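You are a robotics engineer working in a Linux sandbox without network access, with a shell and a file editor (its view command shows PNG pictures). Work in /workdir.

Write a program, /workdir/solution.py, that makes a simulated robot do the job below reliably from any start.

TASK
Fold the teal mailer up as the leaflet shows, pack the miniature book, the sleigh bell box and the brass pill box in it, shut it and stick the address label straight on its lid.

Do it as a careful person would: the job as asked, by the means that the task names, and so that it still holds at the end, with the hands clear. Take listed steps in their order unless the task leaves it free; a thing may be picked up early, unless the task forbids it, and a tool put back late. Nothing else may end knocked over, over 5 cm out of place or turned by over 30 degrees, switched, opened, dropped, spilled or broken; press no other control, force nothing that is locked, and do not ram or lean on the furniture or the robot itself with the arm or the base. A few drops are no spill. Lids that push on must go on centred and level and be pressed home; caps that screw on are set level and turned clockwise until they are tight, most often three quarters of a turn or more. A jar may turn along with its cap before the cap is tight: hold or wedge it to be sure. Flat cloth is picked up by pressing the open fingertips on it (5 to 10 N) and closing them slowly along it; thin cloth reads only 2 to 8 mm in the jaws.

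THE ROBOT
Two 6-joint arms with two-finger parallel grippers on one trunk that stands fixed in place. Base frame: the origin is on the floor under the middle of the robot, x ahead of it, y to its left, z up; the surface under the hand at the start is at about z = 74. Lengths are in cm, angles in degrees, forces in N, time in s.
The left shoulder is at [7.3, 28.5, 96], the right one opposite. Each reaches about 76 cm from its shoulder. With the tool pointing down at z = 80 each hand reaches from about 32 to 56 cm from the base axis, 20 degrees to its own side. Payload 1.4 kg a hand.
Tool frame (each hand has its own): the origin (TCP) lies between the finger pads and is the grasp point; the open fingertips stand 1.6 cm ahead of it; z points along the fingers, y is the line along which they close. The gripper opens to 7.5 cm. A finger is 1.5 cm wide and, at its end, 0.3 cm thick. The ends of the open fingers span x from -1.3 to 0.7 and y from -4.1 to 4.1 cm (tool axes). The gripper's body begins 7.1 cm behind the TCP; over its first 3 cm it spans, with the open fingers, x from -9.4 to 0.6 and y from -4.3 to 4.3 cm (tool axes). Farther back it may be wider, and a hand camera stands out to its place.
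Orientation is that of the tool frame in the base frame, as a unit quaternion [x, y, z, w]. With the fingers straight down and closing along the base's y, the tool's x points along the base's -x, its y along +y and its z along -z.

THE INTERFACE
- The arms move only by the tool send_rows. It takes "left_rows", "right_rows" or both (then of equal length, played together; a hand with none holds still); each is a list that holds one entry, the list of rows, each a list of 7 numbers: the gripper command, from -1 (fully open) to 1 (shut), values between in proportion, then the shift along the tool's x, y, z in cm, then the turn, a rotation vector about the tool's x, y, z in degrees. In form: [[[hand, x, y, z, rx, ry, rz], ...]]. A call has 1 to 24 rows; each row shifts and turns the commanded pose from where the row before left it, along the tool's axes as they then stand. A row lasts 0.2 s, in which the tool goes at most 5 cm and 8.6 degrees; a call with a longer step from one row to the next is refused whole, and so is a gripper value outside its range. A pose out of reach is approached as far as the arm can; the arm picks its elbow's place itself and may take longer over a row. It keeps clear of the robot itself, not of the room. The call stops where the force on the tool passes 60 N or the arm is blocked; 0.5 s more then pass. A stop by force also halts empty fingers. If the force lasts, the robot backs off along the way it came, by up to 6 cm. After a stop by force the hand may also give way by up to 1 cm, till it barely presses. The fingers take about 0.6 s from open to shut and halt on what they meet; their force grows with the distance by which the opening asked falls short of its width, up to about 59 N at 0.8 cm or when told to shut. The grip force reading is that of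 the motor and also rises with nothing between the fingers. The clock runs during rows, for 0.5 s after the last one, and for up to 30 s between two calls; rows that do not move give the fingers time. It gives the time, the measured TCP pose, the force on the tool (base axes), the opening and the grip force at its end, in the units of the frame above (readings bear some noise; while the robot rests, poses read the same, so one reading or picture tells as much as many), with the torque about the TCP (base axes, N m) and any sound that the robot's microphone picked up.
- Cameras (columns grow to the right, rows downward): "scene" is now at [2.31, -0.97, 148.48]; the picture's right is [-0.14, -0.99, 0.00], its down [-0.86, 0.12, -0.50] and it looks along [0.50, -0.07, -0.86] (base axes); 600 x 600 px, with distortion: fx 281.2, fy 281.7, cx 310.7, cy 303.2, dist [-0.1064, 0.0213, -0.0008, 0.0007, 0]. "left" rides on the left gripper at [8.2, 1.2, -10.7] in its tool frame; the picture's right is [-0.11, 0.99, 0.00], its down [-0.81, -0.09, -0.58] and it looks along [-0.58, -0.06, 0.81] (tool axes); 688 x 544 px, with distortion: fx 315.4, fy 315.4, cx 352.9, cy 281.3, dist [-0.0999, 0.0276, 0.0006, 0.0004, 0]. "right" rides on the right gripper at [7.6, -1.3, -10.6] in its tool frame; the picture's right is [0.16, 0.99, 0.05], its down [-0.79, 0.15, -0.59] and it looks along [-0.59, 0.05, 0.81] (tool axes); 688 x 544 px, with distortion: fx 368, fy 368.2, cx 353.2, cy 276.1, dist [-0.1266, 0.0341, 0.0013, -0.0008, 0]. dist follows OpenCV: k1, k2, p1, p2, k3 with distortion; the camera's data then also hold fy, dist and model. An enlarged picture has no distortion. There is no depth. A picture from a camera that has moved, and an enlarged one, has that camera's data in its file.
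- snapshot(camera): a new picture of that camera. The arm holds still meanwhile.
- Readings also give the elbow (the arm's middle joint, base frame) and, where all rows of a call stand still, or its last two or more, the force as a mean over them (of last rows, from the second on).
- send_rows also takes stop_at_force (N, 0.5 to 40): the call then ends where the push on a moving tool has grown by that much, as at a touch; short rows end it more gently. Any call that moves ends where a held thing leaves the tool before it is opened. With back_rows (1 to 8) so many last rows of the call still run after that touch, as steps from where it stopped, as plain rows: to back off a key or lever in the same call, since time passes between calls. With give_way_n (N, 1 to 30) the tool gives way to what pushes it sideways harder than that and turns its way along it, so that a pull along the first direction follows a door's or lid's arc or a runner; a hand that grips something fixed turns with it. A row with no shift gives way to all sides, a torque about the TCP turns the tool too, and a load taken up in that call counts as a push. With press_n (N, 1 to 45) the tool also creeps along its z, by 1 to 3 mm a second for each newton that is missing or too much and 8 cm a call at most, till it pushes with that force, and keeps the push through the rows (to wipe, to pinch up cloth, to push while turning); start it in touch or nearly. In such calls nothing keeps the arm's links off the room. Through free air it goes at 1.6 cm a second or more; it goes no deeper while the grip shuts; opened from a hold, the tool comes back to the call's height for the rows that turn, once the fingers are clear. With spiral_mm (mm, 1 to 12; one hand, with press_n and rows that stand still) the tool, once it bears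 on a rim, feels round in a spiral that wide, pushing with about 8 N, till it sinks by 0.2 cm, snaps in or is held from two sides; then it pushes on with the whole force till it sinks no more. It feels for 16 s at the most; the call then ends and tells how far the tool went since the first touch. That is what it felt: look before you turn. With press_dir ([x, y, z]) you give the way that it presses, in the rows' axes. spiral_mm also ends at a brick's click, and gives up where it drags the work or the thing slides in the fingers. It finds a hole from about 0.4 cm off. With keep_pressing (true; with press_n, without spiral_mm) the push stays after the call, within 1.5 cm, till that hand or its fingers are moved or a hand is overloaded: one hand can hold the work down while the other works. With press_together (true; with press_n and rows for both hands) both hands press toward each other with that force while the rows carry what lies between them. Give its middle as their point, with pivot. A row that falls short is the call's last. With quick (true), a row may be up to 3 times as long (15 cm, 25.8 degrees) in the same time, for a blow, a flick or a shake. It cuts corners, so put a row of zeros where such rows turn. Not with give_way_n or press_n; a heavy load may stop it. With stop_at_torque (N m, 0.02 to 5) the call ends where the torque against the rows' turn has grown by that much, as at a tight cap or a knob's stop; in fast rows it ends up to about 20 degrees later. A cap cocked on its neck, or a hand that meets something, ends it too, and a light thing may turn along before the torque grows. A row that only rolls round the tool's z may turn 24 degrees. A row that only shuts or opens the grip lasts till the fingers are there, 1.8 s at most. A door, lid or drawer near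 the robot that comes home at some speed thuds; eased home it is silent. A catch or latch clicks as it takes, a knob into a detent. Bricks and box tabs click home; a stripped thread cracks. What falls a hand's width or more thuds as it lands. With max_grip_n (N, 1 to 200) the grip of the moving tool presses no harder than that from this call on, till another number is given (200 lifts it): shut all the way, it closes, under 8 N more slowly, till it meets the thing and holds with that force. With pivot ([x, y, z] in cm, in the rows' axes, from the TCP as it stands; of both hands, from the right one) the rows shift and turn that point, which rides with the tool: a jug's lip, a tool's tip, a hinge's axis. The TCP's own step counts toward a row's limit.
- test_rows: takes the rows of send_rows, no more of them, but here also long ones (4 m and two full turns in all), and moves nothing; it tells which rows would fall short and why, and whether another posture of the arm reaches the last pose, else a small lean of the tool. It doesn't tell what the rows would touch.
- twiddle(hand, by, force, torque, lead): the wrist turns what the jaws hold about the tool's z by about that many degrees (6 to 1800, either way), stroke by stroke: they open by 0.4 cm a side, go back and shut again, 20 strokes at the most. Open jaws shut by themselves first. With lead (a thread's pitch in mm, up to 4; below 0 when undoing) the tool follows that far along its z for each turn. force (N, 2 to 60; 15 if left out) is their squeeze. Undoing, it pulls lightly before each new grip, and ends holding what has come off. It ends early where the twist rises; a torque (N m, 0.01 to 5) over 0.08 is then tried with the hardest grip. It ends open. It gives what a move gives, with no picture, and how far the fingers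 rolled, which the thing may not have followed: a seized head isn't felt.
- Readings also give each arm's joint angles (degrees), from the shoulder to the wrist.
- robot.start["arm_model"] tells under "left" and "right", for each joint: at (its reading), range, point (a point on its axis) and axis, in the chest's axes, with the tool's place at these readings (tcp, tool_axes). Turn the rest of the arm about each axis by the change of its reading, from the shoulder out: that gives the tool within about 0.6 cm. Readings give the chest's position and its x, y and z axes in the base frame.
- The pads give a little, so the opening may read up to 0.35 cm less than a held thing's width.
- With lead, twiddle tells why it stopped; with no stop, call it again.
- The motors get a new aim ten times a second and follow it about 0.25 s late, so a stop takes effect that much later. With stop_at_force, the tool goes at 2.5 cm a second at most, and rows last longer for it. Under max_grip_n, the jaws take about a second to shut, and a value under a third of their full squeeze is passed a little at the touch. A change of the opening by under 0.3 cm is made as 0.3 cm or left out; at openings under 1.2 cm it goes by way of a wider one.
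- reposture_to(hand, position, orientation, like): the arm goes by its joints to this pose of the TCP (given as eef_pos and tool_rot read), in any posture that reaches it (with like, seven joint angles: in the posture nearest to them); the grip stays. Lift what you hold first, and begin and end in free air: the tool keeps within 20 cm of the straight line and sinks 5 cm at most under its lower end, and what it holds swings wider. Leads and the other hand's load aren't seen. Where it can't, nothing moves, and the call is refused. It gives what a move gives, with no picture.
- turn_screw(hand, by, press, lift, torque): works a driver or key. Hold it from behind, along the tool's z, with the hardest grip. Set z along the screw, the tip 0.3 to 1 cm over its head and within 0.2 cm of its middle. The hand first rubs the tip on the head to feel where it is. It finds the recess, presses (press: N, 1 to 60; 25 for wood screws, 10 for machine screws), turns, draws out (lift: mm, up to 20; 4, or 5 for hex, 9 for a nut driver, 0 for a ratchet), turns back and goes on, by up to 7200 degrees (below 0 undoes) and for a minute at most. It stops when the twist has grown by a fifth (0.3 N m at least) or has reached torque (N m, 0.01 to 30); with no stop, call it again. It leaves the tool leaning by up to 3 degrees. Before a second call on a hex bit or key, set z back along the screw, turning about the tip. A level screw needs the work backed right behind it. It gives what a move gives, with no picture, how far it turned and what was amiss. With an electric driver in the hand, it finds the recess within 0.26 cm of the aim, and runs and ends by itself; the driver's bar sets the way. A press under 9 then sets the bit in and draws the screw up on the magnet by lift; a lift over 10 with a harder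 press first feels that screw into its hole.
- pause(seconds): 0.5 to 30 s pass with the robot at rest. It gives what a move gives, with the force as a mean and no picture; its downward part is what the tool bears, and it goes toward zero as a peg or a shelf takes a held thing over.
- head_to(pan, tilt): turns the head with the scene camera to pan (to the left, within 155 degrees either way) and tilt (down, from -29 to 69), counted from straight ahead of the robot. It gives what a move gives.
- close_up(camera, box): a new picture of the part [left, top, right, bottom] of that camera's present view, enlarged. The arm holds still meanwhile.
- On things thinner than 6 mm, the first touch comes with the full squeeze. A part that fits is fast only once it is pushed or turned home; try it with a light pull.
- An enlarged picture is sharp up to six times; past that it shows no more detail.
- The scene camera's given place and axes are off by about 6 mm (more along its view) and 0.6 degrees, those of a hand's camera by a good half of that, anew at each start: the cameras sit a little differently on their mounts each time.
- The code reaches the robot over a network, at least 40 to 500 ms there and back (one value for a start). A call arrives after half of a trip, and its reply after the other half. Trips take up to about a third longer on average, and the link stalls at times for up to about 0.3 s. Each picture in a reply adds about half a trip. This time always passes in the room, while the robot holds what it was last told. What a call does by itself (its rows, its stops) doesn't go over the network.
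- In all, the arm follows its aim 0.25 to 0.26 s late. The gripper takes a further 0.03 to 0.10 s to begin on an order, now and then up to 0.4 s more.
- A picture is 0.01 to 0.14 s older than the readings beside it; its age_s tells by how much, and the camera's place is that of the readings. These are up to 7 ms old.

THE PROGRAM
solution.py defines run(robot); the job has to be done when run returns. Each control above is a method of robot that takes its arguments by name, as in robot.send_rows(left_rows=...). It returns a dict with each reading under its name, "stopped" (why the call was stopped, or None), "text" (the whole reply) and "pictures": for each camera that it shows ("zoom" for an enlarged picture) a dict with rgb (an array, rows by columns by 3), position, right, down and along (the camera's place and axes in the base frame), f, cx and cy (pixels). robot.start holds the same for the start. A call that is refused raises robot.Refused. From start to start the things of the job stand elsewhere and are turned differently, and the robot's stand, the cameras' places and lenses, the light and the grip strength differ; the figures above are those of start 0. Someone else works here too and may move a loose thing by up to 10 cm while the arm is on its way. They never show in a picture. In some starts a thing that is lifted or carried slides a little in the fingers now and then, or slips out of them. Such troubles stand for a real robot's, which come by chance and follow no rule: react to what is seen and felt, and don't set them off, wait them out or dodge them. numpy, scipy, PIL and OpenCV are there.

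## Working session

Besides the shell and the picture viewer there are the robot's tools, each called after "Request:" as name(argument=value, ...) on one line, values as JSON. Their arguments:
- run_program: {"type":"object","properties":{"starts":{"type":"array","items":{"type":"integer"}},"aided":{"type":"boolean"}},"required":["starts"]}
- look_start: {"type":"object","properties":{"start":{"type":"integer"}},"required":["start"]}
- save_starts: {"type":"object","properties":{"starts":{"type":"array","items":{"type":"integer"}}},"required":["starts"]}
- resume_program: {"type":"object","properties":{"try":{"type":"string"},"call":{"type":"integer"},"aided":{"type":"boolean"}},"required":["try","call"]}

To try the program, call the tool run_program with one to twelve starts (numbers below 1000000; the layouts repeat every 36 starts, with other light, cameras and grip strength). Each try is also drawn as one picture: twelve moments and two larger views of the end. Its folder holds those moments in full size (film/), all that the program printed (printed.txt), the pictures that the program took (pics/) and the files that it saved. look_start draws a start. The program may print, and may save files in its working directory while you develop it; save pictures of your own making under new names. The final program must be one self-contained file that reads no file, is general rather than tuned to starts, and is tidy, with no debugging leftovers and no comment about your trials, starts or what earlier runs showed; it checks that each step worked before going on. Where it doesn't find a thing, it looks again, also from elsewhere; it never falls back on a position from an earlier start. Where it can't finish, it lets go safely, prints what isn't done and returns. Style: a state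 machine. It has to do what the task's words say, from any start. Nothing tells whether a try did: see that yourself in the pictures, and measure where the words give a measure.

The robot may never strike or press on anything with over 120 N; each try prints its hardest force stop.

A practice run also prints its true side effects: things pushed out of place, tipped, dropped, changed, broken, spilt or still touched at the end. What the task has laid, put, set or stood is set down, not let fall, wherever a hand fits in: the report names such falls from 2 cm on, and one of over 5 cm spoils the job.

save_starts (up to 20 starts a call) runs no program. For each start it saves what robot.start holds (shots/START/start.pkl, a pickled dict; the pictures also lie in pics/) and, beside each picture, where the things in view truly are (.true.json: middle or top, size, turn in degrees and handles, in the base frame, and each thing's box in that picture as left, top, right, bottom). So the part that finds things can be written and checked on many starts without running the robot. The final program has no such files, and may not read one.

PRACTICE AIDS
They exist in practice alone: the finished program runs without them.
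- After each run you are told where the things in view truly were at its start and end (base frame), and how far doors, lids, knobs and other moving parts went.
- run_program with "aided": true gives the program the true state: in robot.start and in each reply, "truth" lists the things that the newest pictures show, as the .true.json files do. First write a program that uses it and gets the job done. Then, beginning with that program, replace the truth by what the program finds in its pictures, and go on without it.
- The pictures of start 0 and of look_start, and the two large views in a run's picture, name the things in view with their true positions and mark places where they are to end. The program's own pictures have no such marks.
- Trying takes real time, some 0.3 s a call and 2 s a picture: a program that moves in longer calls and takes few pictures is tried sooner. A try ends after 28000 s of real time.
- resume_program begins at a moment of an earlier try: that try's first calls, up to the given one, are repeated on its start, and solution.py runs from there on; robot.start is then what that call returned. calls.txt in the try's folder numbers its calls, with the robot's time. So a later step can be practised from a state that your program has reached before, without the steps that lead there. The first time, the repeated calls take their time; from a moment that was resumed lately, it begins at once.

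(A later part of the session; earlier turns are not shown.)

```bash
cd /workdir && cat src/a_base.py src/d_rig.py src/f_job.py
```

```text
import math
import re
from collections import namedtuple
from contextlib import suppress
from functools import partial
from itertools import product

import numpy as np
import cv2
from scipy.spatial.transform import Rotation
from scipy.optimize import least_squares

HANDS = ("left", "right")
X, Y, Z = np.eye(3)


def unit(v):
    v = np.asarray(v, float)
    return v / np.linalg.norm(v)


def turn(axis, degrees):
    return cv2.Rodrigues(np.radians(degrees) * np.asarray(axis, float))[0]


def rotvec(R):
    return np.degrees(Rotation.from_matrix(R[:3, :3]).as_rotvec())


def pose(R=np.eye(3), p=(0, 0, 0)):
    T = np.eye(4)
    T[:3, :3], T[:3, 3] = R, p
    return T


def inv(T):
    return pose(T[:3, :3].T, -T[:3, :3].T @ T[:3, 3])


def apply(T, points):
    return np.asarray(points, float) @ T[:3, :3].T + T[:3, 3]


def about(point, axis, degrees):
    R = turn(axis, degrees)
    return pose(R, point - R @ np.asarray(point, float))


class Trouble(Exception):
    """A step of the job cannot be carried out."""


OPEN = 7.5
FRICTION_LAG = np.array([0.14, 0.33, 0.27, 0.2, 0.3, 0.3])
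JOINT_STIFFNESS = np.array([78.0, 78.0, 78.0, 11.0, 11.0, 11.0])
TIP = np.array([0.1, 0.0, 1.6])
MID_POSTURE = np.array([0.0, 30.0, 100.0, 35.0, 0.0, 0.0])
# Spreads of an arm's errors: joint zeros, gains and bends, swivel play, link lengths, base, camera aim.
ARM_SPREAD = np.repeat([2.5, 0.25, 0.2, 0.15, 0.23, 0.9, 0.8, 0.3], [6, 6, 6, 1, 4, 3, 3, 3])


def twist(x, centre=np.zeros(3)):
    return pose(p=x[:3]) @ about(centre, x[3:], 1.0)


def block(xs, ys, zs):
    return np.array(list(product(xs, ys, zs)), float)


def between(A, B, share):
    return pose(A[:3, :3] @ turn(rotvec(inv(A) @ B), share), A[:3, 3] + share * (B[:3, 3] - A[:3, 3]))


def apart(A, B):
    return np.linalg.norm(A[:3, 3] - B[:3, 3]), np.linalg.norm(rotvec(inv(A) @ B))


class Boxes:
    """Obstacles, each given by a frame and the corners that it bounds."""

    def __init__(self, boxes):
        self.frames = np.array([inv(frame) for frame, _ in boxes])
        self.low, self.high = (np.array([[bound(corners, 0)] for _, corners in boxes]) for bound in (np.min, np.max))

    def gaps(self, points):
        """Each point's distance from the nearest box, negative inside."""
        local = points @ self.frames[:, :3, :3].transpose(0, 2, 1) + self.frames[:, None, :3, 3]
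        beyond = np.maximum(self.low - local, local - self.high)
        return (np.linalg.norm(np.maximum(beyond, 0), axis=2) + np.minimum(beyond.max(2), 0)).min(0)


CHEST = Boxes([(np.eye(4), block((-12, 16), (-42, 42), (87, 90)))])
# Shifts of the hand at the start and at the end of a swing.
DETOURS = sorted(product((0 * Z, 8 * Z, 15 * Z, 8 * X, 8 * Z - 7 * X), repeat=2), key=lambda pair: np.abs(pair).sum())

# A hand's pose, its opening (None keeps it) and the force in newtons that its fingertips exert there.
Station = namedtuple("Station", "pose opening push", defaults=(None, (0.0, 0.0, 0.0)))


class Arm:
    """An arm's readings and command, and the calibration that links them to the hand's true pose."""

    def __init__(self, start, name):
        self.name, self.side = name, 1 if name == "right" else -1
        self.kinematics = Kinematics(start, name)
        self.read(start)
        self.command, self.grip, self.adrift = self.reading, self.opening, True
        self.given_mount = inv(self.reading) @ Picture(start["pictures"][name]).T
        self.camera_at = self.given_mount[:3, 3]
        self.errors, self.lead = np.zeros(len(ARM_SPREAD)), np.zeros(6)
        self.sightings = []
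        self.aim, self.push = self.pose(), np.zeros(3)

    def read(self, reply):
        self.reading = pose(Rotation.from_quat(reply[self.name + "_tool_rot"]).as_matrix(),
                            reply[self.name + "_eef_pos"])
        self.opening = reply[self.name + "_opening"]
        self.force = np.array(reply[self.name + "_contact_force"])

    def mount(self):
        return pose(self.given_mount[:3, :3] @ turn(self.errors[29:], 1.0), self.camera_at)

    def model(self, q, play, slopes=False):
        """The true tool pose at these joint readings, and if asked how it changes with the errors."""
        e = self.errors
        swing = (q - MID_POSTURE - [35 * self.side, 0, 0, 0, 0, 0]) / [50, 50, 50, 50, 50, 80]
        T, points, axes = self.kinematics.chain(
            q + e[:6] + e[6:12] * swing + e[12:18] * swing ** 2 + np.eye(6)[0] * e[18] * play)
        links = np.diff(points[:5], axis=0) / self.kinematics.lengths[:, None]
        T = twist(e[23:29], points[0]) @ pose(p=e[19:23] @ links) @ T
        if not slopes:
            return T
        camera = T @ self.mount()
        joints = np.c_[np.radians(np.cross(axes, camera[:3, 3] - points)), axes]
        base = np.c_[np.radians(np.cross(np.eye(3), camera[:3, 3] - points[0])), np.eye(3)]
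        return T, np.vstack([joints, joints * swing[:, None], joints * swing[:, None] ** 2, joints[0] * play,
                             np.c_[links, 0 * links], np.eye(6)[:3], base,
                             np.c_[np.zeros((3, 3)), camera[:3, :3].T]]).T

    def play(self):
        return self.lead[0] / FRICTION_LAG[0]

    def at(self, q):
        return self.model(q, self.play())

    def pose(self):
        return self.at(self.kinematics.solve(self.reading)[0])

    def joints_for(self, T):
        """The joint readings at which the hand truly has this pose, and their spare range."""
        q, spare = self.kinematics.solve(T)
        for _ in range(3):
            q, spare = self.kinematics.solve(self.kinematics.chain(q + self.errors[:6])[0]
                                             @ inv(self.model(q, self.play())) @ T, self.errors[:6])
        return q, spare

    def within_reach(self, T, spot=TIP, spare=3.0, most=20):
        """The pose, leaned toward the shoulder and rolled about a spot of the hand as far as the joints need."""
        point = apply(T, spot)
        axis = unit(np.cross(point - self.kinematics.base, Z))
        for lean in range(most):
            option = about(point, axis, lean) @ T
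            q, left = self.joints_for(option)
            excess = abs(q[5]) + spare + 0.5 - self.kinematics.range[5, 1]
            if 0 < excess < 15:
                option = option @ about(spot, Z, -excess * np.sign(q[5]))
                left = self.joints_for(option)[1]
            if left >= spare:
                return option
        return T

    def give(self, q):
        """By how many degrees each joint yields to a newton at the fingertips, along each axis."""
        T, points, axes = self.kinematics.chain(q)
        return np.degrees(np.cross(axes, apply(T, TIP) - points) / 100 / JOINT_STIFFNESS[:, None])

    def pushing(self):
        """The force that the fingertips exert, from how far the joints lag behind their command."""
        q, wanted = (self.kinematics.solve(T)[0] for T in (self.reading, self.command))
        return np.linalg.lstsq(self.give(q), wanted - self.lead - q, rcond=None)[0]

    def solids(self):
        """Convex hulls around the arm; the first five, the gripper, show in its own camera."""
        T, half = self.pose(), self.opening / 2
        parts = [block((-9.7, 0.9), (-4.6, 4.6), (-10.5, -6.8))]
        for s in (-1, 1):
            parts += [np.vstack([block((-0.6, 0.8), (half - 0.15, half + 0.45), (1.75,)),
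                                 block((-6.5, 0.9), (half - 0.15, half + 2.2), (-4.4,))]) * [1, s, 1],
                      block((-9.6, 0.9), (half - 0.15, half + 2.4), (-7, -4.2)) * [1, s, 1]]
        parts += [block((-8, -1), (-3.5, 3.5), (-20, -10)),
                  np.vstack([block((-1, 0), (-1.2, 1.2), (-13, -10)),
                             self.camera_at + block((-2, 3), (-2.3, 2.3), (-3.5, 1))])]
        joints, cube = self.kinematics.chain(self.kinematics.solve(T)[0])[1], block(*[(-4, 4)] * 3)
        return [apply(T, part) for part in parts] + [np.vstack([a + cube, b + cube])
                                                     for a, b in zip(joints[1:4], joints[2:5])]

    def gaps(self, q, opening, obstacles):
        """About how many cm a posture keeps from the joints' ends, and each part from the chest and obstacles."""
        def balls(T, joints):
            return np.vstack([joints[2:5], (joints[2] + joints[3]) / 2, apply(T, parts)])

        parts = np.vstack([self.camera_at, block((-8, -4.4, -1), (-3.5, 3.5), (-8,)),
                           *(block((x,), (-opening / 2, opening / 2), (z,)) for x, z in ((-1.5, -3), (0, 1)))])
        radii = np.repeat([4, 2, 0.6], [4, 9, 2])
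        true = balls(self.at(q), self.kinematics.chain(q + self.errors[:6])[1])
        chest = np.minimum(CHEST.gaps(true), CHEST.gaps(balls(*self.kinematics.chain(q)[:2]))) - 1.5
        nearest = np.minimum(obstacles.gaps(true), chest)
        return np.r_[((self.kinematics.range - q[:, None]) * [-1, 1]).min() / 3, nearest - radii]

    def room(self, T, obstacles):
        """The least of those gaps at a pose, the fingers' apart."""
        q, spare = self.joints_for(T)
        return min(spare / 3, self.gaps(q, OPEN, obstacles)[:-4].min())

    def way(self, end, opening, obstacles, speed):
        """Postures, a row apart, that lead to an end posture directly or else by the freest detour."""
        start, best = self.joints_for(self.aim)[0], None
        wanted = np.minimum(np.minimum(self.gaps(start, opening, obstacles), self.gaps(end, opening, obstacles)), 2.5)
        for first, last in DETOURS:
            marks = [start, *(self.joints_for(pose(p=shift) @ self.at(q))[0]
                              for shift, q in ((first, start), (last, end)) if np.any(shift)), end]
            postures = []
            for a, b in zip(marks, marks[1:]):
                poses = [self.at(q) for q in np.linspace(a, b, 5)]
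                rows = 4 * max(max(np.divide(apart(A, B), (0.2 * speed, 7.6))) for A, B in zip(poses, poses[1:]))
                postures += [*np.linspace(a, b, max(1, math.ceil(rows)) + 1)[1:]]
            lack = max((wanted - self.gaps(q, opening, obstacles)).max() for q in postures)
            if best is None or lack < best[0] - 0.3:
                best = lack, postures
            if best[0] < 0.6:
                break
        log('way', self.name, best[0], first, last) if best[0] > .6 else 0
        return best[1]

    def calibrate(self):
        """Fits the errors to the camera poses that were measured against the mailer."""
        for _ in range(5):
            H, g = np.diag(ARM_SPREAD ** -2.0), -self.errors / ARM_SPREAD ** 2
            for q, play, seen, spread in self.sightings:
                T, J = self.model(q, play, slopes=True)
                camera = T @ self.mount()
                miss = np.r_[seen[:3, 3] - camera[:3, 3], rotvec(seen @ inv(camera))]
                weight = np.linalg.inv(spread + 0.08 ** 2 * np.eye(6))
                H, g = H + J.T @ weight @ J, g + J.T @ weight @ miss
            self.errors = self.errors + np.linalg.solve(H, g)


class Rig:
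    """Moves the hands along paths of true poses and takes pictures."""

    def __init__(self, robot):
        self.robot = robot
        self.left, self.right = (Arm(robot.start, name) for name in HANDS)
        self.arms = {-1: self.left, 1: self.right}
        self.scene_mount = np.eye(4)
        self.clicks = 0

    def take(self, reply):
        for arm in self.arms.values():
            arm.read(reply)
        self.clicks += reply["text"].count("click")
        return reply

    def wait(self, seconds=0.5):
        self.take(self.robot.pause(seconds=seconds))

    def move(self, paths, speed=10.0, **options):
        """Leads hands through their stations or plain poses, all in step."""
        tracks = {arm: [Station(arm.aim, arm.grip, arm.push)] for arm in paths}
        for stations in zip(*paths.values()):
            legs = {}
            for arm, station in zip(paths, stations):
                start, (T, opening, push) = tracks[arm][-1], station if isinstance(station, tuple) else Station(station)
                legs[arm] = (start, Station(T, start.opening if opening is None else opening, np.array(push, float)))
            rows = max(max(np.divide((*apart(a.pose, b.pose), np.linalg.norm(a.push - b.push)),
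                                     (0.2 * speed, min(7.0, 2.5 + 0.5 * speed), 2.5))) for a, b in legs.values())
            rows = max(1, math.ceil(rows - 0.02))
            for arm, (a, b) in legs.items():
                tracks[arm] += [Station(between(a.pose, b.pose, share), a.opening + share * (b.opening - a.opening),
                                        a.push + share * (b.push - a.push)) for share in np.arange(1, rows + 1) / rows]
        return self.follow({arm: track[1:] for arm, track in tracks.items()}, options)

    def follow(self, tracks, options):
        tracks = {arm: [Station(arm.within_reach(T), *rest) for T, *rest in track] for arm, track in tracks.items()}
        joints = {arm: [arm.joints_for(T) for T, _, _ in [Station(arm.aim)] + track] for arm, track in tracks.items()}
        for arm, postures in joints.items():
            worst = min(postures[1:], key=lambda posture: posture[1])
            if worst[1] < 0.5:
                raise Trouble(f"the {arm.name} hand cannot reach along its path (joints {worst[0].round()})")
        first = 0
        while first < len(next(iter(tracks.values()))):
            rows = {arm.name + "_rows": [[self.row(arm, track[k], joints[arm][k][0], joints[arm][k + 1][0])
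                                          for k in range(first, min(first + 24, len(track)))]]
                    for arm, track in tracks.items()}
            reply = self.take(self.robot.send_rows(**rows, **options))
            let_go = re.search(r"row (\d+).*held thing left", reply["text"])
            first += int(let_go[1]) if let_go else 24
            if reply["stopped"] or "out of reach" in reply["text"]:
                for arm in tracks:
                    arm.command, arm.adrift = arm.reading, True
                    if not let_go:
                        arm.aim, arm.push = arm.pose(), np.zeros(3)
                if not let_go:
                    raise Trouble(f"a move was cut short ({reply['stopped'] or 'out of reach'})")

    def anchor(self, arm):
        """Gives a resting arm its commanded pose anew, since a stopped call leaves that pose in doubt."""
        self.take(self.robot.reposture_to(hand=arm.name, position=arm.command[:3, 3].tolist(),
                                          orientation=Rotation.from_matrix(arm.command[:3, :3]).as_quat().tolist()))
        arm.adrift = False

    @staticmethod
    def row(arm, station, before, after):
        """The row for one step; each joint's command leads by what friction and the push hold it back."""
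        arm.aim, arm.grip, arm.push = station
        arm.lead = np.clip(arm.lead + after - before, -FRICTION_LAG, FRICTION_LAG)
        command = arm.kinematics.chain(after + arm.lead + arm.give(after) @ arm.push)[0]
        step = inv(arm.command) @ command
        shift, spin = step[:3, 3], rotvec(step)
        share = 1 / max(1.0, np.linalg.norm(shift) / 4.9, np.linalg.norm(spin) / 8.5)
        arm.command = arm.command @ pose(turn(spin, share), shift * share)
        return [float(v) for v in (np.clip(1 - 2 * arm.grip / OPEN, -1, 1), *shift * share, *spin * share)]

    def picture(self, arm=None, box=None):
        """A picture from a hand's camera or the head's, with the camera's calibrated pose."""
        name = arm.name if arm else "scene"
        if box is None:
            picture = Picture(self.robot.snapshot(camera=name)["pictures"][name])
        else:
            picture = Picture(self.robot.close_up(camera=name, box=[int(v) for v in box])["pictures"]["zoom"])
        picture.arm = arm
        if arm:
            arm.reading = picture.T @ inv(arm.given_mount)
            picture.T = arm.pose() @ arm.mount()
        else:
            picture.T = picture.T @ self.scene_mount
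        for other in self.arms.values():
            picture.hide(other.solids()[:5] if other is arm else other.solids())
        return picture


def hand(lean=(0, 0), heading=0.0):
    """Fingers down with the gripper's bulge toward the heading, the top leaning by degrees toward (x, y)."""
    return turn([-lean[1], lean[0], 0], 1.0) @ turn(Z, heading) @ DOWN


def tip_at(point, R, spot=TIP):
    """The tool pose that puts a spot of the hand at a point."""
    return pose(R, point - R @ spot)


def polar(size, degrees):
    return size * np.array([math.cos(math.radians(degrees)), math.sin(math.radians(degrees))])


def backed(station, distance):
    """A station drawn back along the fingers."""
    return Station(station.pose @ pose(p=-distance * Z), station.opening)


def raised(station, height):
    return Station(pose(p=height * Z) @ station.pose, station.opening)


TABLE = block((-200, 200), (-200, 200), (-10, 0))
# Where a hand looks at the blank from: shift from its middle, lean and heading, as for the right hand.
VIEWS = (((0, 0, 14), (-10, -5), 20), ((-6, -6, 10), (0, 0), -20), ((-9, -10, 8), (-20, -20), -50),
         ((6, -10, 7), (-5, 10), 0), ((12, 0, 12), (-25, -10), 30), ((3, 7, 6), (-10, -25), 60),
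         ((-5, 6, 10), (10, -20), 95), ((-12, 0, 6), (-25, 0), 120), ((-6, -8, 6), (15, -10), 80),
         ((-10, -3, 7), (0, -35), 10))


class Bench:
    """What the robot knows of its work, and the moves and looks that all steps share."""

    def __init__(self, robot):
        self.rig = Rig(robot)
        self.arms = self.rig.arms
        self.scene = self.mailer = self.label = None
        self.table, self.fixtures, self.attempt = 74.0, {}, 0

    def obstacles(self, arm=None, place=None):
        """The table, the mailer at its own or another place, what stands around and, for an arm, the other hand."""
        boxes = [(pose(p=self.table * Z), TABLE), *self.fixtures.values()]
        if self.mailer:
            place = self.mailer.T if place is None else place
            boxes += zip((place @ T for T in folded(self.mailer.angles).values()), OUTLINES)
        if arm:
            other = self.arms[-arm.side]
            boxes += [(other.aim, block((-10, 1.5), (-5.5, 5.5), (-21, -4))),
                      (other.aim, other.camera_at + block((-8, 3), (-3, 3), (-3, 3)))]
        return Boxes(boxes)

    def swing(self, goals, speed=18.0):
        """Brings hands to their stations or plain poses through free air."""
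        ways = {}
        for arm, goal in goals.items():
            T, grip, _ = goal if isinstance(goal, Station) else Station(goal)
            grip = arm.grip if grip is None else grip
            end, spare = arm.joints_for(arm.within_reach(T))
            if spare < 0.5:
                raise Trouble(f"the {arm.name} hand cannot reach its station (joints {end.round()})")
            ways[arm] = [Station(arm.at(q), grip, np.zeros(3)) for q in arm.way(end, grip, self.obstacles(arm), speed)]
        rows = max(map(len, ways.values()))
        self.rig.follow({arm: way + way[-1:] * (rows - len(way)) for arm, way in ways.items()}, {})

    def rest(self, *arms):
        """Takes hands up and aside, out of the head's view."""
        self.swing({arm: pose(hand((-15, 10 * arm.side)), (28, -47 * arm.side, 103)) for arm in arms})
        for arm in arms:
            if arm.adrift:
                log('anchor', arm.name, arm.reading[:3, 3])
                self.rig.anchor(arm)
                log('anchored', arm.reading[:3, 3])

    def overview(self):
        """An enlarged picture of the mailer from the head."""
        pixels = self.scene.project(np.vstack([*map(apply, self.mailer.places(), OUTLINES)]))
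        middle, half = (pixels.min(0) + pixels.max(0)) / 2, np.ptp(pixels, axis=0).max() / 2 + 18
        return self.rig.picture(box=np.clip([*middle - half, *middle + half], 0, len(self.scene.rgb)))

    def look(self, ranges=(), slide=1.5, arms=()):
        """Measures the mailer's place and angles anew; ranges bound the creases that may have moved."""
        T, angles, results = self.mailer.T, self.mailer.angles, []
        for lost in (False, True):
            self.mailer.T, self.mailer.angles = T, dict(angles)
            if lost:
                search_mailer(self.mailer, self.rig.picture(), 16, range(-48, 49, 8))
            pictures = [self.overview(), *map(self.rig.picture, arms)]
            expected, matched = track_mailer(self.mailer, pictures, slide, dict(ranges))
            log('LOOK', self.mailer.T[:2, 3].round(1), round(rotvec(self.mailer.T)[2], 1), fmt({k: self.mailer.angles[k] for k in ranges}, -1), f'{matched.sum()}/{expected.sum():.0f}', *[f'{nm(n)}:{b}/{a:.0f}' for n, a, b in zip(NAMES, expected, matched) if n in ranges and b < .5 * a], '| true', truth_text())
            results.append((matched.sum() - 0.2 * expected.sum(), self.mailer.T, self.mailer.angles))
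            if matched.sum() >= 0.45 * expected.sum():
                return
        merit, self.mailer.T, self.mailer.angles = max(results, key=lambda result: result[0])
        if merit < 0:
            self.mailer.T, self.mailer.angles = T, angles
            raise Trouble("the mailer is lost from sight")

    def turn_head(self, pan, tilt):
        self.rig.take(self.rig.robot.head_to(pan=pan, tilt=tilt))
        self.scene = self.rig.picture()

    def find_blank(self):
        """Finds the flat blank, and by its known shape the table's height and the head camera's aim."""
        self.rest(*self.arms.values())
        self.turn_head(*((0, 62), (20, 55), (-20, 55))[self.attempt % 3])
        mailer = Mailer(pose(p=(42, 0, self.table)))
        if search_mailer(mailer, self.scene, 32, range(0, 360, 8)) < 0.45:
            return False
        self.mailer = mailer
        view = self.overview()
        given = view.T
        expected, matched, _ = fit_mailer(mailer, [view], 3.0, {}, [(1.5, 0.7)], (2.5, 1.5, 0.8, 0.4, 0.2))
        shift = pose(p=given[:3, 3] - view.T[:3, 3])
        mailer.T = shift @ mailer.T
        log('blank', mailer.T[:3, 3], rotvec(mailer.T)[2], matched.sum(), expected.sum(), truth_text())
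        if matched.sum() < 0.4 * expected.sum():
            return False
        self.table, self.rig.scene_mount = mailer.T[2, 3], inv(given) @ shift @ view.T
        return True

    def find_label(self, picture):
        """Finds the label on its feeder in a picture from the head."""
        rough, _ = match_label(picture, pose(p=(42, 28, self.table + FEEDER_HIGH)), 36, 0.4, range(-180, 1, 10))
        self.label, match = match_label(picture, rough, 2, 0.2, [*map(sum, product(range(0, 360, 90), range(-9, 10, 3)))])
        self.fixtures["feeder"] = self.label, np.vstack([FEEDER, LABEL])
        log('label', self.label[:3, 3], rotvec(self.label)[2], match, true_of('address label'))
        return match > 0.33

    def survey(self):
        """Finds what stands around the blank: the label's feeder, the tray and the open carton."""
        if self.attempt:
            self.turn_head(*((12, 58), (-12, 58), (0, 52))[self.attempt % 3])
            self.look()
        self.scene = picture = self.rig.picture()
        tops = [find_thing(picture, thing, pose(p=(42, -30, self.table + 2)), 34, 0.25) for thing in THINGS]
        middles = [found[0][:2, 3] for found in tops if found]
        if len(middles) < 2:
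            return False
        self.fixtures["tray"] = find_tray(picture, pose(p=(*np.mean(middles, 0), self.table)))
        T, match = find_carton(picture, pose(p=(64, 34, self.table)))
        if match > 0.45:
            self.fixtures["carton"] = T, CARTON
        log({k: (T[:2, 3].round(1), round(rotvec(T)[2])) for k, (T, _) in self.fixtures.items()}, match, true_of('order tray'))
        return self.find_label(picture)

    def calibrate(self, s):
        """Looks at the blank from many poses with one hand and fits that arm's errors."""
        arm, pictures, place = self.arms[s], [], self.mailer.T
        arm.sightings, arm.errors, arm.camera_at = [], 0 * arm.errors, arm.given_mount[:3, 3]
        arm.aim, obstacles = arm.pose(), self.obstacles()
        for shift, lean, heading in VIEWS:
            middle = apply(place, (0, 5, 0)) + np.multiply(shift, (1, s, 1))
            views = [arm.within_reach(pose(hand(np.multiply(lean, (1, s)), s * heading * share), middle + extra), TIP, 6, 50)
                     for extra in (0, 4 * X, 5 * Z, 9 * X, 5 * (X + Z + s * Y), 14 * X) for share in (1, 0.6)]
            self.swing({arm: Station(max(views, key=lambda T: min(arm.room(T, obstacles), 3)), OPEN)})
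            self.rig.wait()
            pictures.append(self.rig.picture(arm))
            reaches = (4.0, 3.0, 2.0) * (len(arm.sightings) < 2) + (1.5, 0.8, 0.4, 0.2, 0.2)
            expected, matched, spread = fit_mailer(self.mailer, pictures[-1:], 0.0, {}, [(2.0, 5.0)], reaches)
            log(arm.name, int(expected.sum()), matched.sum(), 'miss', pictures[-1].T[:3, 3] - (arm.pose() @ arm.mount())[:3, 3])
            if matched.sum() > max(80, 0.4 * expected.sum()):
                arm.sightings.append((arm.kinematics.solve(arm.reading)[0], arm.play(), pictures[-1].T, spread[3:, 3:]))
                arm.calibrate()
                arm.aim = arm.pose()
        for _ in range(3):
            arm.camera_at = sight_fingertips(arm, pictures)
            arm.calibrate()
        log(len(arm.sightings), 'camera', arm.camera_at - arm.given_mount[:3, 3], 'zeros', arm.errors[:6].round(1))
        self.rest(arm)
        self.look()
        return len(arm.sightings) >= 6 and apart(place, self.mailer.T)[0] < 0.4
```

```bash
cd /workdir && cat src/k_main.py src/y_try.py src/z_dev.py; cat lx lg; grep -n "up \|pushed\|down\|pry" runs/087_start6/printed.txt | cut -c1-200 | tail -70
```

```text
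# A state's action, which tells whether its check passed, and the state to go back to if not (None: itself).
State = namedtuple("State", "action fallback", defaults=(None,))
ATTEMPTS = 4


class Job(Labelling):
    """The state machine: each state that passes its check leads to the next one."""

    def states(self):
        return {
            "find the blank": State(self.find_blank),
            "survey the table": State(self.survey),
            "calibrate the left arm": State(partial(self.calibrate, -1)),
            "calibrate the right arm": State(partial(self.calibrate, 1)),
            "lay the blank ready": State(self.place_blank),
            "lift the lid's wing": State(self.lift_wing, "lay the blank ready"),
            "crease the front wall": State(self.crease_front, "lay the blank ready"),
            "raise the front wall": State(self.raise_front, "lay the blank ready"),
            "raise the back wall": State(self.raise_back, "lay the blank ready"),
            "make room for the right ears": State(partial(self.slide_box, (-7, 7), flipped(ROOM_FOR_EARS))),
            "fold the right ears in": State(partial(self.fold_ears, 1), "make room for the right ears"),
            "make room for the left ears": State(partial(self.slide_box, (-7, 7), ROOM_FOR_EARS)),
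            "fold the left ears in": State(partial(self.fold_ears, -1), "make room for the left ears"),
            "make room for the right side": State(partial(self.slide_box, (-3, 10), ROOM_FOR_FLAP)),
            "roll the right side over": State(self.first_side, "make room for the right side"),
            "make room for the left side": State(partial(self.slide_box, (-10, 3), flipped(ROOM_FOR_FLAP))),
            "roll the left side over": State(self.second_side, "make room for the left side"),
            "make room for packing": State(partial(self.slide_box, (-7, 4), ROOM_FOR_PACKING + ROOM_FOR_LID)),
            "pack the pill box": State(partial(self.pack, PILL_BOX, 0)),
            "pack the sleigh bell box": State(partial(self.pack, BELL_BOX, -1)),
            "pack the book": State(partial(self.pack, BOOK, 1)),
            "make room for the lid": State(partial(self.slide_box, (-8, 5), ROOM_FOR_LID)),
            "fold the right wing": State(partial(self.fold_wing, 1)),
            "fold the left wing": State(partial(self.fold_wing, -1)),
            "fold the tuck flap": State(self.fold_tuck),
            "lower the lid": State(self.lower_lid),
            "shut the lid": State(self.close_lid),
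            "turn the box to the label": State(self.face_label),
            "peel the label": State(self.peel_label),
            "lay the label on the lid": State(self.lay_label, "peel the label"),
            "press the label down straight": State(self.press_label),
        }

    def let_go(self):
        """Sets down what a hand carries, frees both hands and takes them to rest."""
        for arm in sorted(self.arms.values(), key=lambda arm: -arm.push[2]):
            T, opening = arm.pose(), min(arm.opening + 1.5, OPEN) if 0.02 < arm.opening - arm.grip else None
            if arm.grip == 0 and arm.opening > 3:
                T = pose(p=(self.table + 0.8 - apply(T, TIP)[2]) * Z) @ T
                with suppress(Trouble):
                    self.rig.move({arm: [T]}, 3, stop_at_force=12)
                T = arm.pose()
            with suppress(Trouble):
                if T[2, 3] < self.table + 24:
                    self.rig.move({arm: [T, *[Station(T, opening)] * 3, pose(p=2 * Z - 6 * T[:3, 2]) @ T]}, 4, max_grip_n=200)
            with suppress(Trouble, self.rig.robot.Refused):
                self.rest(arm)

    def run(self, name=None, stop=None):
        states = self.states()
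        names, failures = list(states), dict.fromkeys(states, 0)
        name = name or names[0]
        while name and name != stop:
            self.attempt = failures[name]
            log('STATE', name, self.attempt or '')
            try:
                passed = states[name].action()
            except (Trouble, self.rig.robot.Refused) as trouble:
                log('TROUBLE', [f'{f.name}:{f.lineno}' for f in traceback.extract_tb(trouble.__traceback__)][1:], trouble)
                print(f"Trouble trying to {name}: {trouble}")
                self.let_go()
                passed = False
            failures[name] += not passed
            if failures[name] >= ATTEMPTS:
                self.let_go()
                print("Not done: " + ", ".join(names[names.index(name):][:1]))
                return
            name = [*names, None][names.index(name) + 1] if passed else states[name].fallback or name
            self.checkpoint(name)


def _peek(self, tag, *arms):
    self.overview()
    if PEEK: [self.rig.picture(arm) for arm in arms]
    self.feel(f'{tag} {truth_text()}', *arms[:1])
def _feel(self, tag, *arms):
    log(tag, *[x for a in arms for x in ('|', apply(inv(self.mailer.T) @ a.pose(), TIP).round(1), (self.mailer.T[:3, :3].T @ a.pushing()).round(1), a.opening)])
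def _checkpoint(self, name):
    self.rig.wait(); pickle.dump((name, plain(self)), open(f'ck{Spy.n:03d}.pkl', 'wb'))
def true_of(name): return [(*t['centre'], t['yaw'], t['tilt']) for t in Spy.truth or [] if name in t['name']][-1:]
Job.peek, Job.feel, Job.checkpoint, PEEK = _peek, _feel, _checkpoint, False


import pickle, traceback, time, glob
np.set_printoptions(precision=2, suppress=True, linewidth=220)
LOG = None
def log(*a):
    global LOG
    if LOG is None: LOG = open('log.txt', 'w')
    print(f'[{Spy.n}]', *[round(float(x), 2) if isinstance(x, (float, np.floating)) else x for x in a], file=LOG, flush=True)
SHORT = {'front wall': 'front', 'back wall': 'back', 'lid': 'lid', 'tuck flap': 'tuck'}
for _w, _s in (('left', -1), ('right', 1)):
    SHORT.update({f'{_w} outer wall': ('outer', _s), f'{_w} wall top': ('top', _s), f'{_w} inner wall': ('inner', _s), f'{_w} front ear': ('front ear', _s), f'{_w} back ear': ('back ear', _s), f'{_w} lid wing': ('wing', _s)})
def nm(n): return n if isinstance(n, str) else {'outer': 'O', 'top': 'T', 'inner': 'I', 'front ear': 'FE', 'back ear': 'BE', 'wing': 'W'}[n[0]] + 'l r'[n[1] + 1]
def fmt(a, least=.9): return ' '.join(f'{nm(n)}={a[n]:.0f}' for n in NAMES if n in a and abs(a[n]) > least)
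def truth_text():
    a, m = parse(Spy.truth)
    return fmt({k: v for k, v in a.items() if abs(v - 90) > 6 or k in ('lid', 'tuck') or k[0] == 'wing'}, 2.5) + (f" @{m['centre'][0]},{m['centre'][1]},{m['yaw']:.0f}" + f" tilt{m['tilt']}" * (m['tilt'] > 0) if m else '')
def parse(truth):
    a, m = {}, None
    for t in truth or []:
        if t['name'][12:] in SHORT and t['name'].startswith('teal'): a[SHORT[t['name'][12:]]] = t['now']
        if t['name'] == 'teal mailer': m = t
    return a, m
class Spy:
    n = 0; truth = None; still = False
    def __init__(s, robot): s.r = robot; s.start = robot.start; s.Refused = robot.Refused
    def __getattr__(s, name):
        def f(**k):
            r = getattr(s.r, name)(**k); Spy.n += 1
            if r['pictures']:
                Spy.truth = (Spy.truth if Spy.still else []) + (r.get('truth') or [])
            Spy.still = bool(r['pictures'])
            extra = [l for l in r['text'].splitlines() if not l.startswith(('left_', 'right_', 'clock', 'chest', 'head pan', 'stops so far', 'left joints allow', 'right joints allow'))]
            if extra and not r['pictures']: log('TEXT', extra)
            return r
        return f
_pic = Rig.picture
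def _picture(self, arm=None, box=None):
    p = _pic(self, arm, box); tag = f'p{Spy.n:03d}_{arm.name[0] if arm else "s"}'
    cv2.imwrite(tag + '.jpg', p.rgb[..., ::-1], [cv2.IMWRITE_JPEG_QUALITY, 97, cv2.IMWRITE_JPEG_SAMPLING_FACTOR, cv2.IMWRITE_JPEG_SAMPLING_FACTOR_444])
    m = JOB.mailer
    pickle.dump(dict(T=p.T, focal=p.focal, centre=p.centre, dist=p.dist, hidden=cv2.imencode('.png', p.hidden)[1], truth=Spy.truth, M=m and (m.T, dict(m.angles)), hands={a.side: (a.pose(), a.opening) for a in self.arms.values()}), open(tag + '.pk', 'wb'))
    return p
Rig.picture = _picture
def plain(o):
    if type(o).__module__ == Arm.__module__ and not isinstance(o, type): return {'__c': type(o).__name__, **{k: plain(v) for k, v in vars(o).items() if k not in ('robot', 'teal', 'arm', 'arms')}}
    return o
def unplain(d):
    if isinstance(d, dict) and '__c' in d:
        o = object.__new__(globals()[d['__c']]); vars(o).update({k: unplain(v) for k, v in d.items() if k != '__c'}); return o
    return d
def restore(path, robot):
    state, d = pickle.load(open(path, 'rb')); job = unplain(d)
    job.arms = job.rig.arms = {-1: job.rig.left, 1: job.rig.right}; job.rig.robot = robot; vars(job.rig).setdefault('clicks', 0)
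    return state, job
def run(robot):
    global JOB
    robot = Spy(robot)
    if robot.start.get('clock', 1) > 0:
        clock = lambda r: float(open(f'/workdir/runs/{r[0]}/calls.txt').readlines()[int(r[1]) - 1].split()[1])
        r = min([(x + '::').split(':') for x in RESUME.split()], key=lambda r: abs(clock(r) - robot.start['clock']))
        state, job = restore(f'/workdir/runs/{r[0]}/ck{int(r[1]):03d}.pkl', robot); Spy.n = int(r[1]); state, stop = r[2].replace('_', ' ') or FROM or state, r[3].replace('_', ' ') or STOP
    else:
        state, stop, job = None, STOP, Job(robot)
    JOB = job
    full = lambda n: n and next(k for k in job.states() if n in k)
    try:
        job.run(full(state), full(stop) or None)
        log('END cpu', time.process_time())
    except Exception:
        log('\n'.join(l for l in traceback.format_exc().splitlines() if l.strip(' ~^'))[-700:])
#!/bin/bash
# lx run_start [from [to [width]]] : compact log by call numbers
cd /workdir; awk -v a=${2:-0} -v b=${3:-9999} '{n=substr($1,2)+0} n>=a && n<=b' runs/$1/log.txt | grep -v ' miss \[' | grep -vE 'LOOK \[[^]]*\] [-0-9.]+  [0-9]|anchor' | sed -E 's/\| true.*@/@/; s/ +/ /g; s/\[ /[/g' | cut -c1-${4:-150}
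#!/bin/bash
cd /workdir; date +%T; n=$(ls runs | tail -1 | cut -c1-3); for d in runs/${n}_*; do echo $d; grep -v ' miss \[' $d/log.txt | tail -${1:-60} | cut -c1-${2:-230}; done
1:Trouble trying to lift the lid's wing: a panel does not come up from the table
2:Trouble trying to lift the lid's wing: a panel does not come up from the table
```

```bash
cd /workdir && ./lx 087_start6 169 260 140 | head -80; grep -h "pry\|pushed" runs/086_start34/log.txt runs/073_start15/log.txt runs/073_start2/log.txt| cut -c1-200 | head -30
```

```text
[169] STATE lift the lid's wing 
[170] LOOK [39.5 5. ] -91.0 front=1 back=0 Wr=-1 421/433 @39.4,5.2,-91
[176] down | [12.3 19.7 0.7] [-0.8 1.3 -2.6] 5.55
[178] pushed | [10.7 19.9 0.9] [-9.3 0.8 -2.3] 5.61
[179] up 0.5 0 | [10.6 19.9 1.2] [-9.9 -0.2 0.2] 5.64
[180] up 1.1 3 | [10.6 19.9 1.6] [-10.5 0.2 -0.3] 5.64
[181] up 1.7 7 | [10.6 19.9 2. ] [-10.5 -0. -0.4] 5.64
[182] up 2.3 12 | [10.4 19.9 2.5] [-10.6 -0.6 -0.6] 5.64
[183] up 2.9 18 | [10.3 19.9 2.7] [-10.8 -0.6 -0.5] 5.64
[184] up 3.5 20 | [10.1 19.9 3.3] [-11.3 0. -1.5] 5.64
[185] up 3.5 27 | [4.7 18.5 5. ] [-4.7 0.6 -2.3] 5.55
[186] pry 27 Wr=13 @39.4,5.2,-91 | [4.7 18.5 5. ] [-4.7 0.6 -2.3] 5.55
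[190] down | [12.4 19.7 0.7] [-0.4 1. -2.4] 5.55
[192] pushed | [10.3 19.8 1. ] [-11.2 0.9 -2.2] 5.64
[193] up 0.5 0 | [8.6 19.8 3.7] [-13.7 3.4 -6.4] 5.61
[194] up 0.5 36 | [4. 17. 3.6] [-1.5 -0.1 -3.6] 5.55
[195] pry 36 Wr=131 @39.4,5.2,-91 | [4. 17. 3.6] [-1.5 -0.1 -3.6] 5.55
[197] TROUBLE ['lift_wing:1310', 'pry:1178'] a panel does not come up from the table
[202] STATE lay the blank ready 
[203] goal [39.5 4.93] -90.0
[204] STATE lift the lid's wing 1
[205] LOOK [39.5 5. ] -91.0 front=1 back=0 Wr=63 392/424 Wr:1/24 @39.4,5.2,-91
[211] down | [12.1 20.1 0.9] [-0.1 0.5 -2. ] 5.55
[213] pushed | [6.1 18.6 1.3] [-1.9 0.5 0. ] 5.55
[214] up 0.5 0 | [5.5 18.7 1.3] [-8.9 -1. 0.8] 5.64
[215] up 1.1 2 | [5.5 18.7 1.3] [-9.1 -1. 1.3] 5.61
[216] up 1.7 3 | [5.5 18.7 1.3] [-9.2 -1. 1.9] 5.64
[217] up 2.3 3 | [5.5 18.7 1.4] [-9.5 -1.2 2.4] 5.64
[218] up 2.9 4 | [5.5 18.7 1.4] [-9.5 -1.2 3. ] 5.64
[219] up 3.5 4 | [5.5 18.7 1.5] [-9.8 -1. 3.2] 5.61
[220] up 4.1 6 | [-1.2 17.9 4.5] [-1.4 -1.3 2.9] 5.55
[221] pry 6 Wr=82 @39.4,5.2,-91 | [-1.2 17.9 4.5] [-1.4 -1.3 2.9] 5.55
[225] down | [12.2 20. 0.8] [-0. 0.7 -2. ] 5.55
[227] pushed | [5.9 18.6 1.4] [-4.5 0.6 0.1] 5.58
[228] up 0.5 0 | [5.3 18.7 1.2] [-11.4 -0.6 0.7] 5.64
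[229] up 1.1 1 | [5.3 18.7 1.2] [-11.6 -0.8 1.3] 5.64
[230] up 1.7 2 | [5.3 18.7 1.2] [-11.8 -1. 1.8] 5.64
[231] up 2.3 2 | [5.3 18.7 1.3] [-11.9 -1. 2.4] 5.64
[232] up 2.9 3 | [5.3 18.7 1.3] [-12.1 -1. 2.9] 5.64
[233] up 3.5 3 | [5.3 18.7 1.3] [-12.1 -1.1 3.5] 5.64
[234] up 4.1 3 | [5.3 18.7 1.3] [-12.2 -1. 4. ] 5.67
[235] up 4.7 3 | [5.2 18.8 1.4] [-12.2 -1.3 4.5] 5.67
[236] up 5.3 4 | [5.2 18.8 1.5] [-12.2 -1.5 5.1] 5.67
[237] up 5.9 5 | [5.2 18.8 1.5] [-12.5 -1.4 5.6] 5.67
[238] up 6.5 5 | [5.2 18.8 1.5] [-12.6 -1.4 6. ] 5.67
[239] up 7.1 6 | [5.2 18.8 1.6] [-12.6 -1.5 6.6] 5.67
[240] up 7.7 6 | [5.2 18.8 1.8] [-13.2 -1. 6.4] 5.67
[241] up 8.3 9 | [5.1 18.8 1.9] [-13.2 -1.4 6.8] 5.67
[242] pry 10 Wr=100 @39.4,5.2,-91 tilt1 | [5.1 18.8 1.9] [-13.2 -1.4 6.8] 5.67
[244] TROUBLE ['lift_wing:1310', 'pry:1178'] a panel does not come up from the table
[249] STATE lay the blank ready 
[250] goal [39.5 4.93] -90.0
[251] STATE lift the lid's wing 2
[252] LOOK [39.5 5. ] -91.0 front=1 back=0 Wr=66 422/437 @39.4,5.2,-91
[258] down | [12.2 20.2 0.9] [-0.1 0.2 -1.9] 5.55
[260] pushed | [6. 18.7 1.4] [-2. 0.8 -0.1] 5.55
[336] pushed | [10.9 18.6  1. ] [-11.9   0.8  -2.5] 5.64
[339] pry True Wr=20 @41.0,-8.8,-103 | [10.6 18.5  2.7] [-10.5  -3.3  -1.1] 5.61
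[412] pushed | [10.9 18.7  1. ] [-11.8   0.5  -1.9] 5.64
[415] pry True Wr=29 @41.5,-8.8,-101 | [10.3 18.6  3. ] [-10.2  -2.9  -2. ] 5.61
[477] pushed | [10.8 18.8  0.9] [-11.8   0.6  -1.7] 5.61
[480] pry True Wr=39 @41.8,-9.3,-100 | [ 9.8 18.7  3.6] [-10.   -1.7  -3.9] 5.61
[625] pushed | [20.  -0.   0.5] [-9.1 -1.   0.2] 5.54
[628] pry True front=72 back=64 FEl=82 Tr=13 Ir=40 BEr=98 @43.0,-12.1,-92 | [17.6 -0.1  5.5] [-7.9 -0.9 -3.7] 5.51
[94] pushed | [  2.4 -10.2   0.2] [-0.4 10.4 -1.3] 3.08
[97] pry True front=23 @42.6,0.1,-91 | [ 2.5 -9.6  2.7] [ 0.9 10.   1.8] 3.08
[117] pushed | [12.2 18.1  0.3] [-7.6  1.3 -1.3] 3.06
[120] pry True Wr=40 @42.7,0.1,-91 | [11.  18.1  3.7] [-7.4  0.2 -2.9] 3.04
[204] pushed | [21.3  0.   0.2] [-5.3  0.2 -0.6] 3.06
[207] pry True front=78 back=69 Tr=41 Ir=15 @42.4,0.2,-93 | [18.5  0.   5.5] [-5.1 -0.  -2.2] 3.04
[264] pushed | [-21.   -0.4   0.2] [4.8 0.3 0. ] 3.03
[267] pry True Tl=37 Il=15 @41.5,-5.3,-90 | [-18.7  -0.4   5.3] [ 4.9 -0.1 -1.1] 2.99
[103] pushed | [  2.6 -10.    0.2] [-0.8 10.1 -1.6] 3.07
[106] pry False  @40.1,-3.6,-91 | [ 0.9 -3.   5.9] [ 0.2  0.1 -0. ] 3.01
[111] pushed | [ 2.9 -9.9  0.4] [-1.3 12.6 -2.8] 3.1
[114] pry False  @40.1,-3.6,-91 | [ 0.6 -2.   7.1] [ 0.1  0.4 -0.8] 3.01
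[119] pushed | [  2.6 -10.1   0.2] [-1.   9.2 -2.5] 3.04
[122] pry False  @40.1,-3.6,-91 | [ 0.8 -3.3  5.5] [ 0.4  0.3 -0.4] 3.01
[124] TROUBLE ['raise_front:1250', 'pry:1147'] a panel does not come up from the table
[137] pushed | [  2.7 -10.    0.3] [-0.8 10.4 -2.5] 3.1
[140] pry False front=3 @39.9,-3.5,-91 | [ 1.  -2.9  6. ] [ 0.4  0.1 -0.3] 3.01
[145] pushed | [ 2.9 -9.9  0.3] [-1.2 12.4 -2.1] 3.1
[148] pry True front=33 @39.9,-3.5,-91 | [ 3.  -9.   3.6] [-0.3 12.7 -2.7] 3.1
[168] pushed | [12.2 18.3  0.6] [-7.9  2.  -2.6] 3.07
[171] pry True Wr=28 @40.0,-3.6,-91 | [11.6 18.3  3.2] [-7.3 -1.3 -0.6] 3.07
[186] pushed | [12.2 18.3  0.6] [-7.4  1.5 -2.2] 3.07
```

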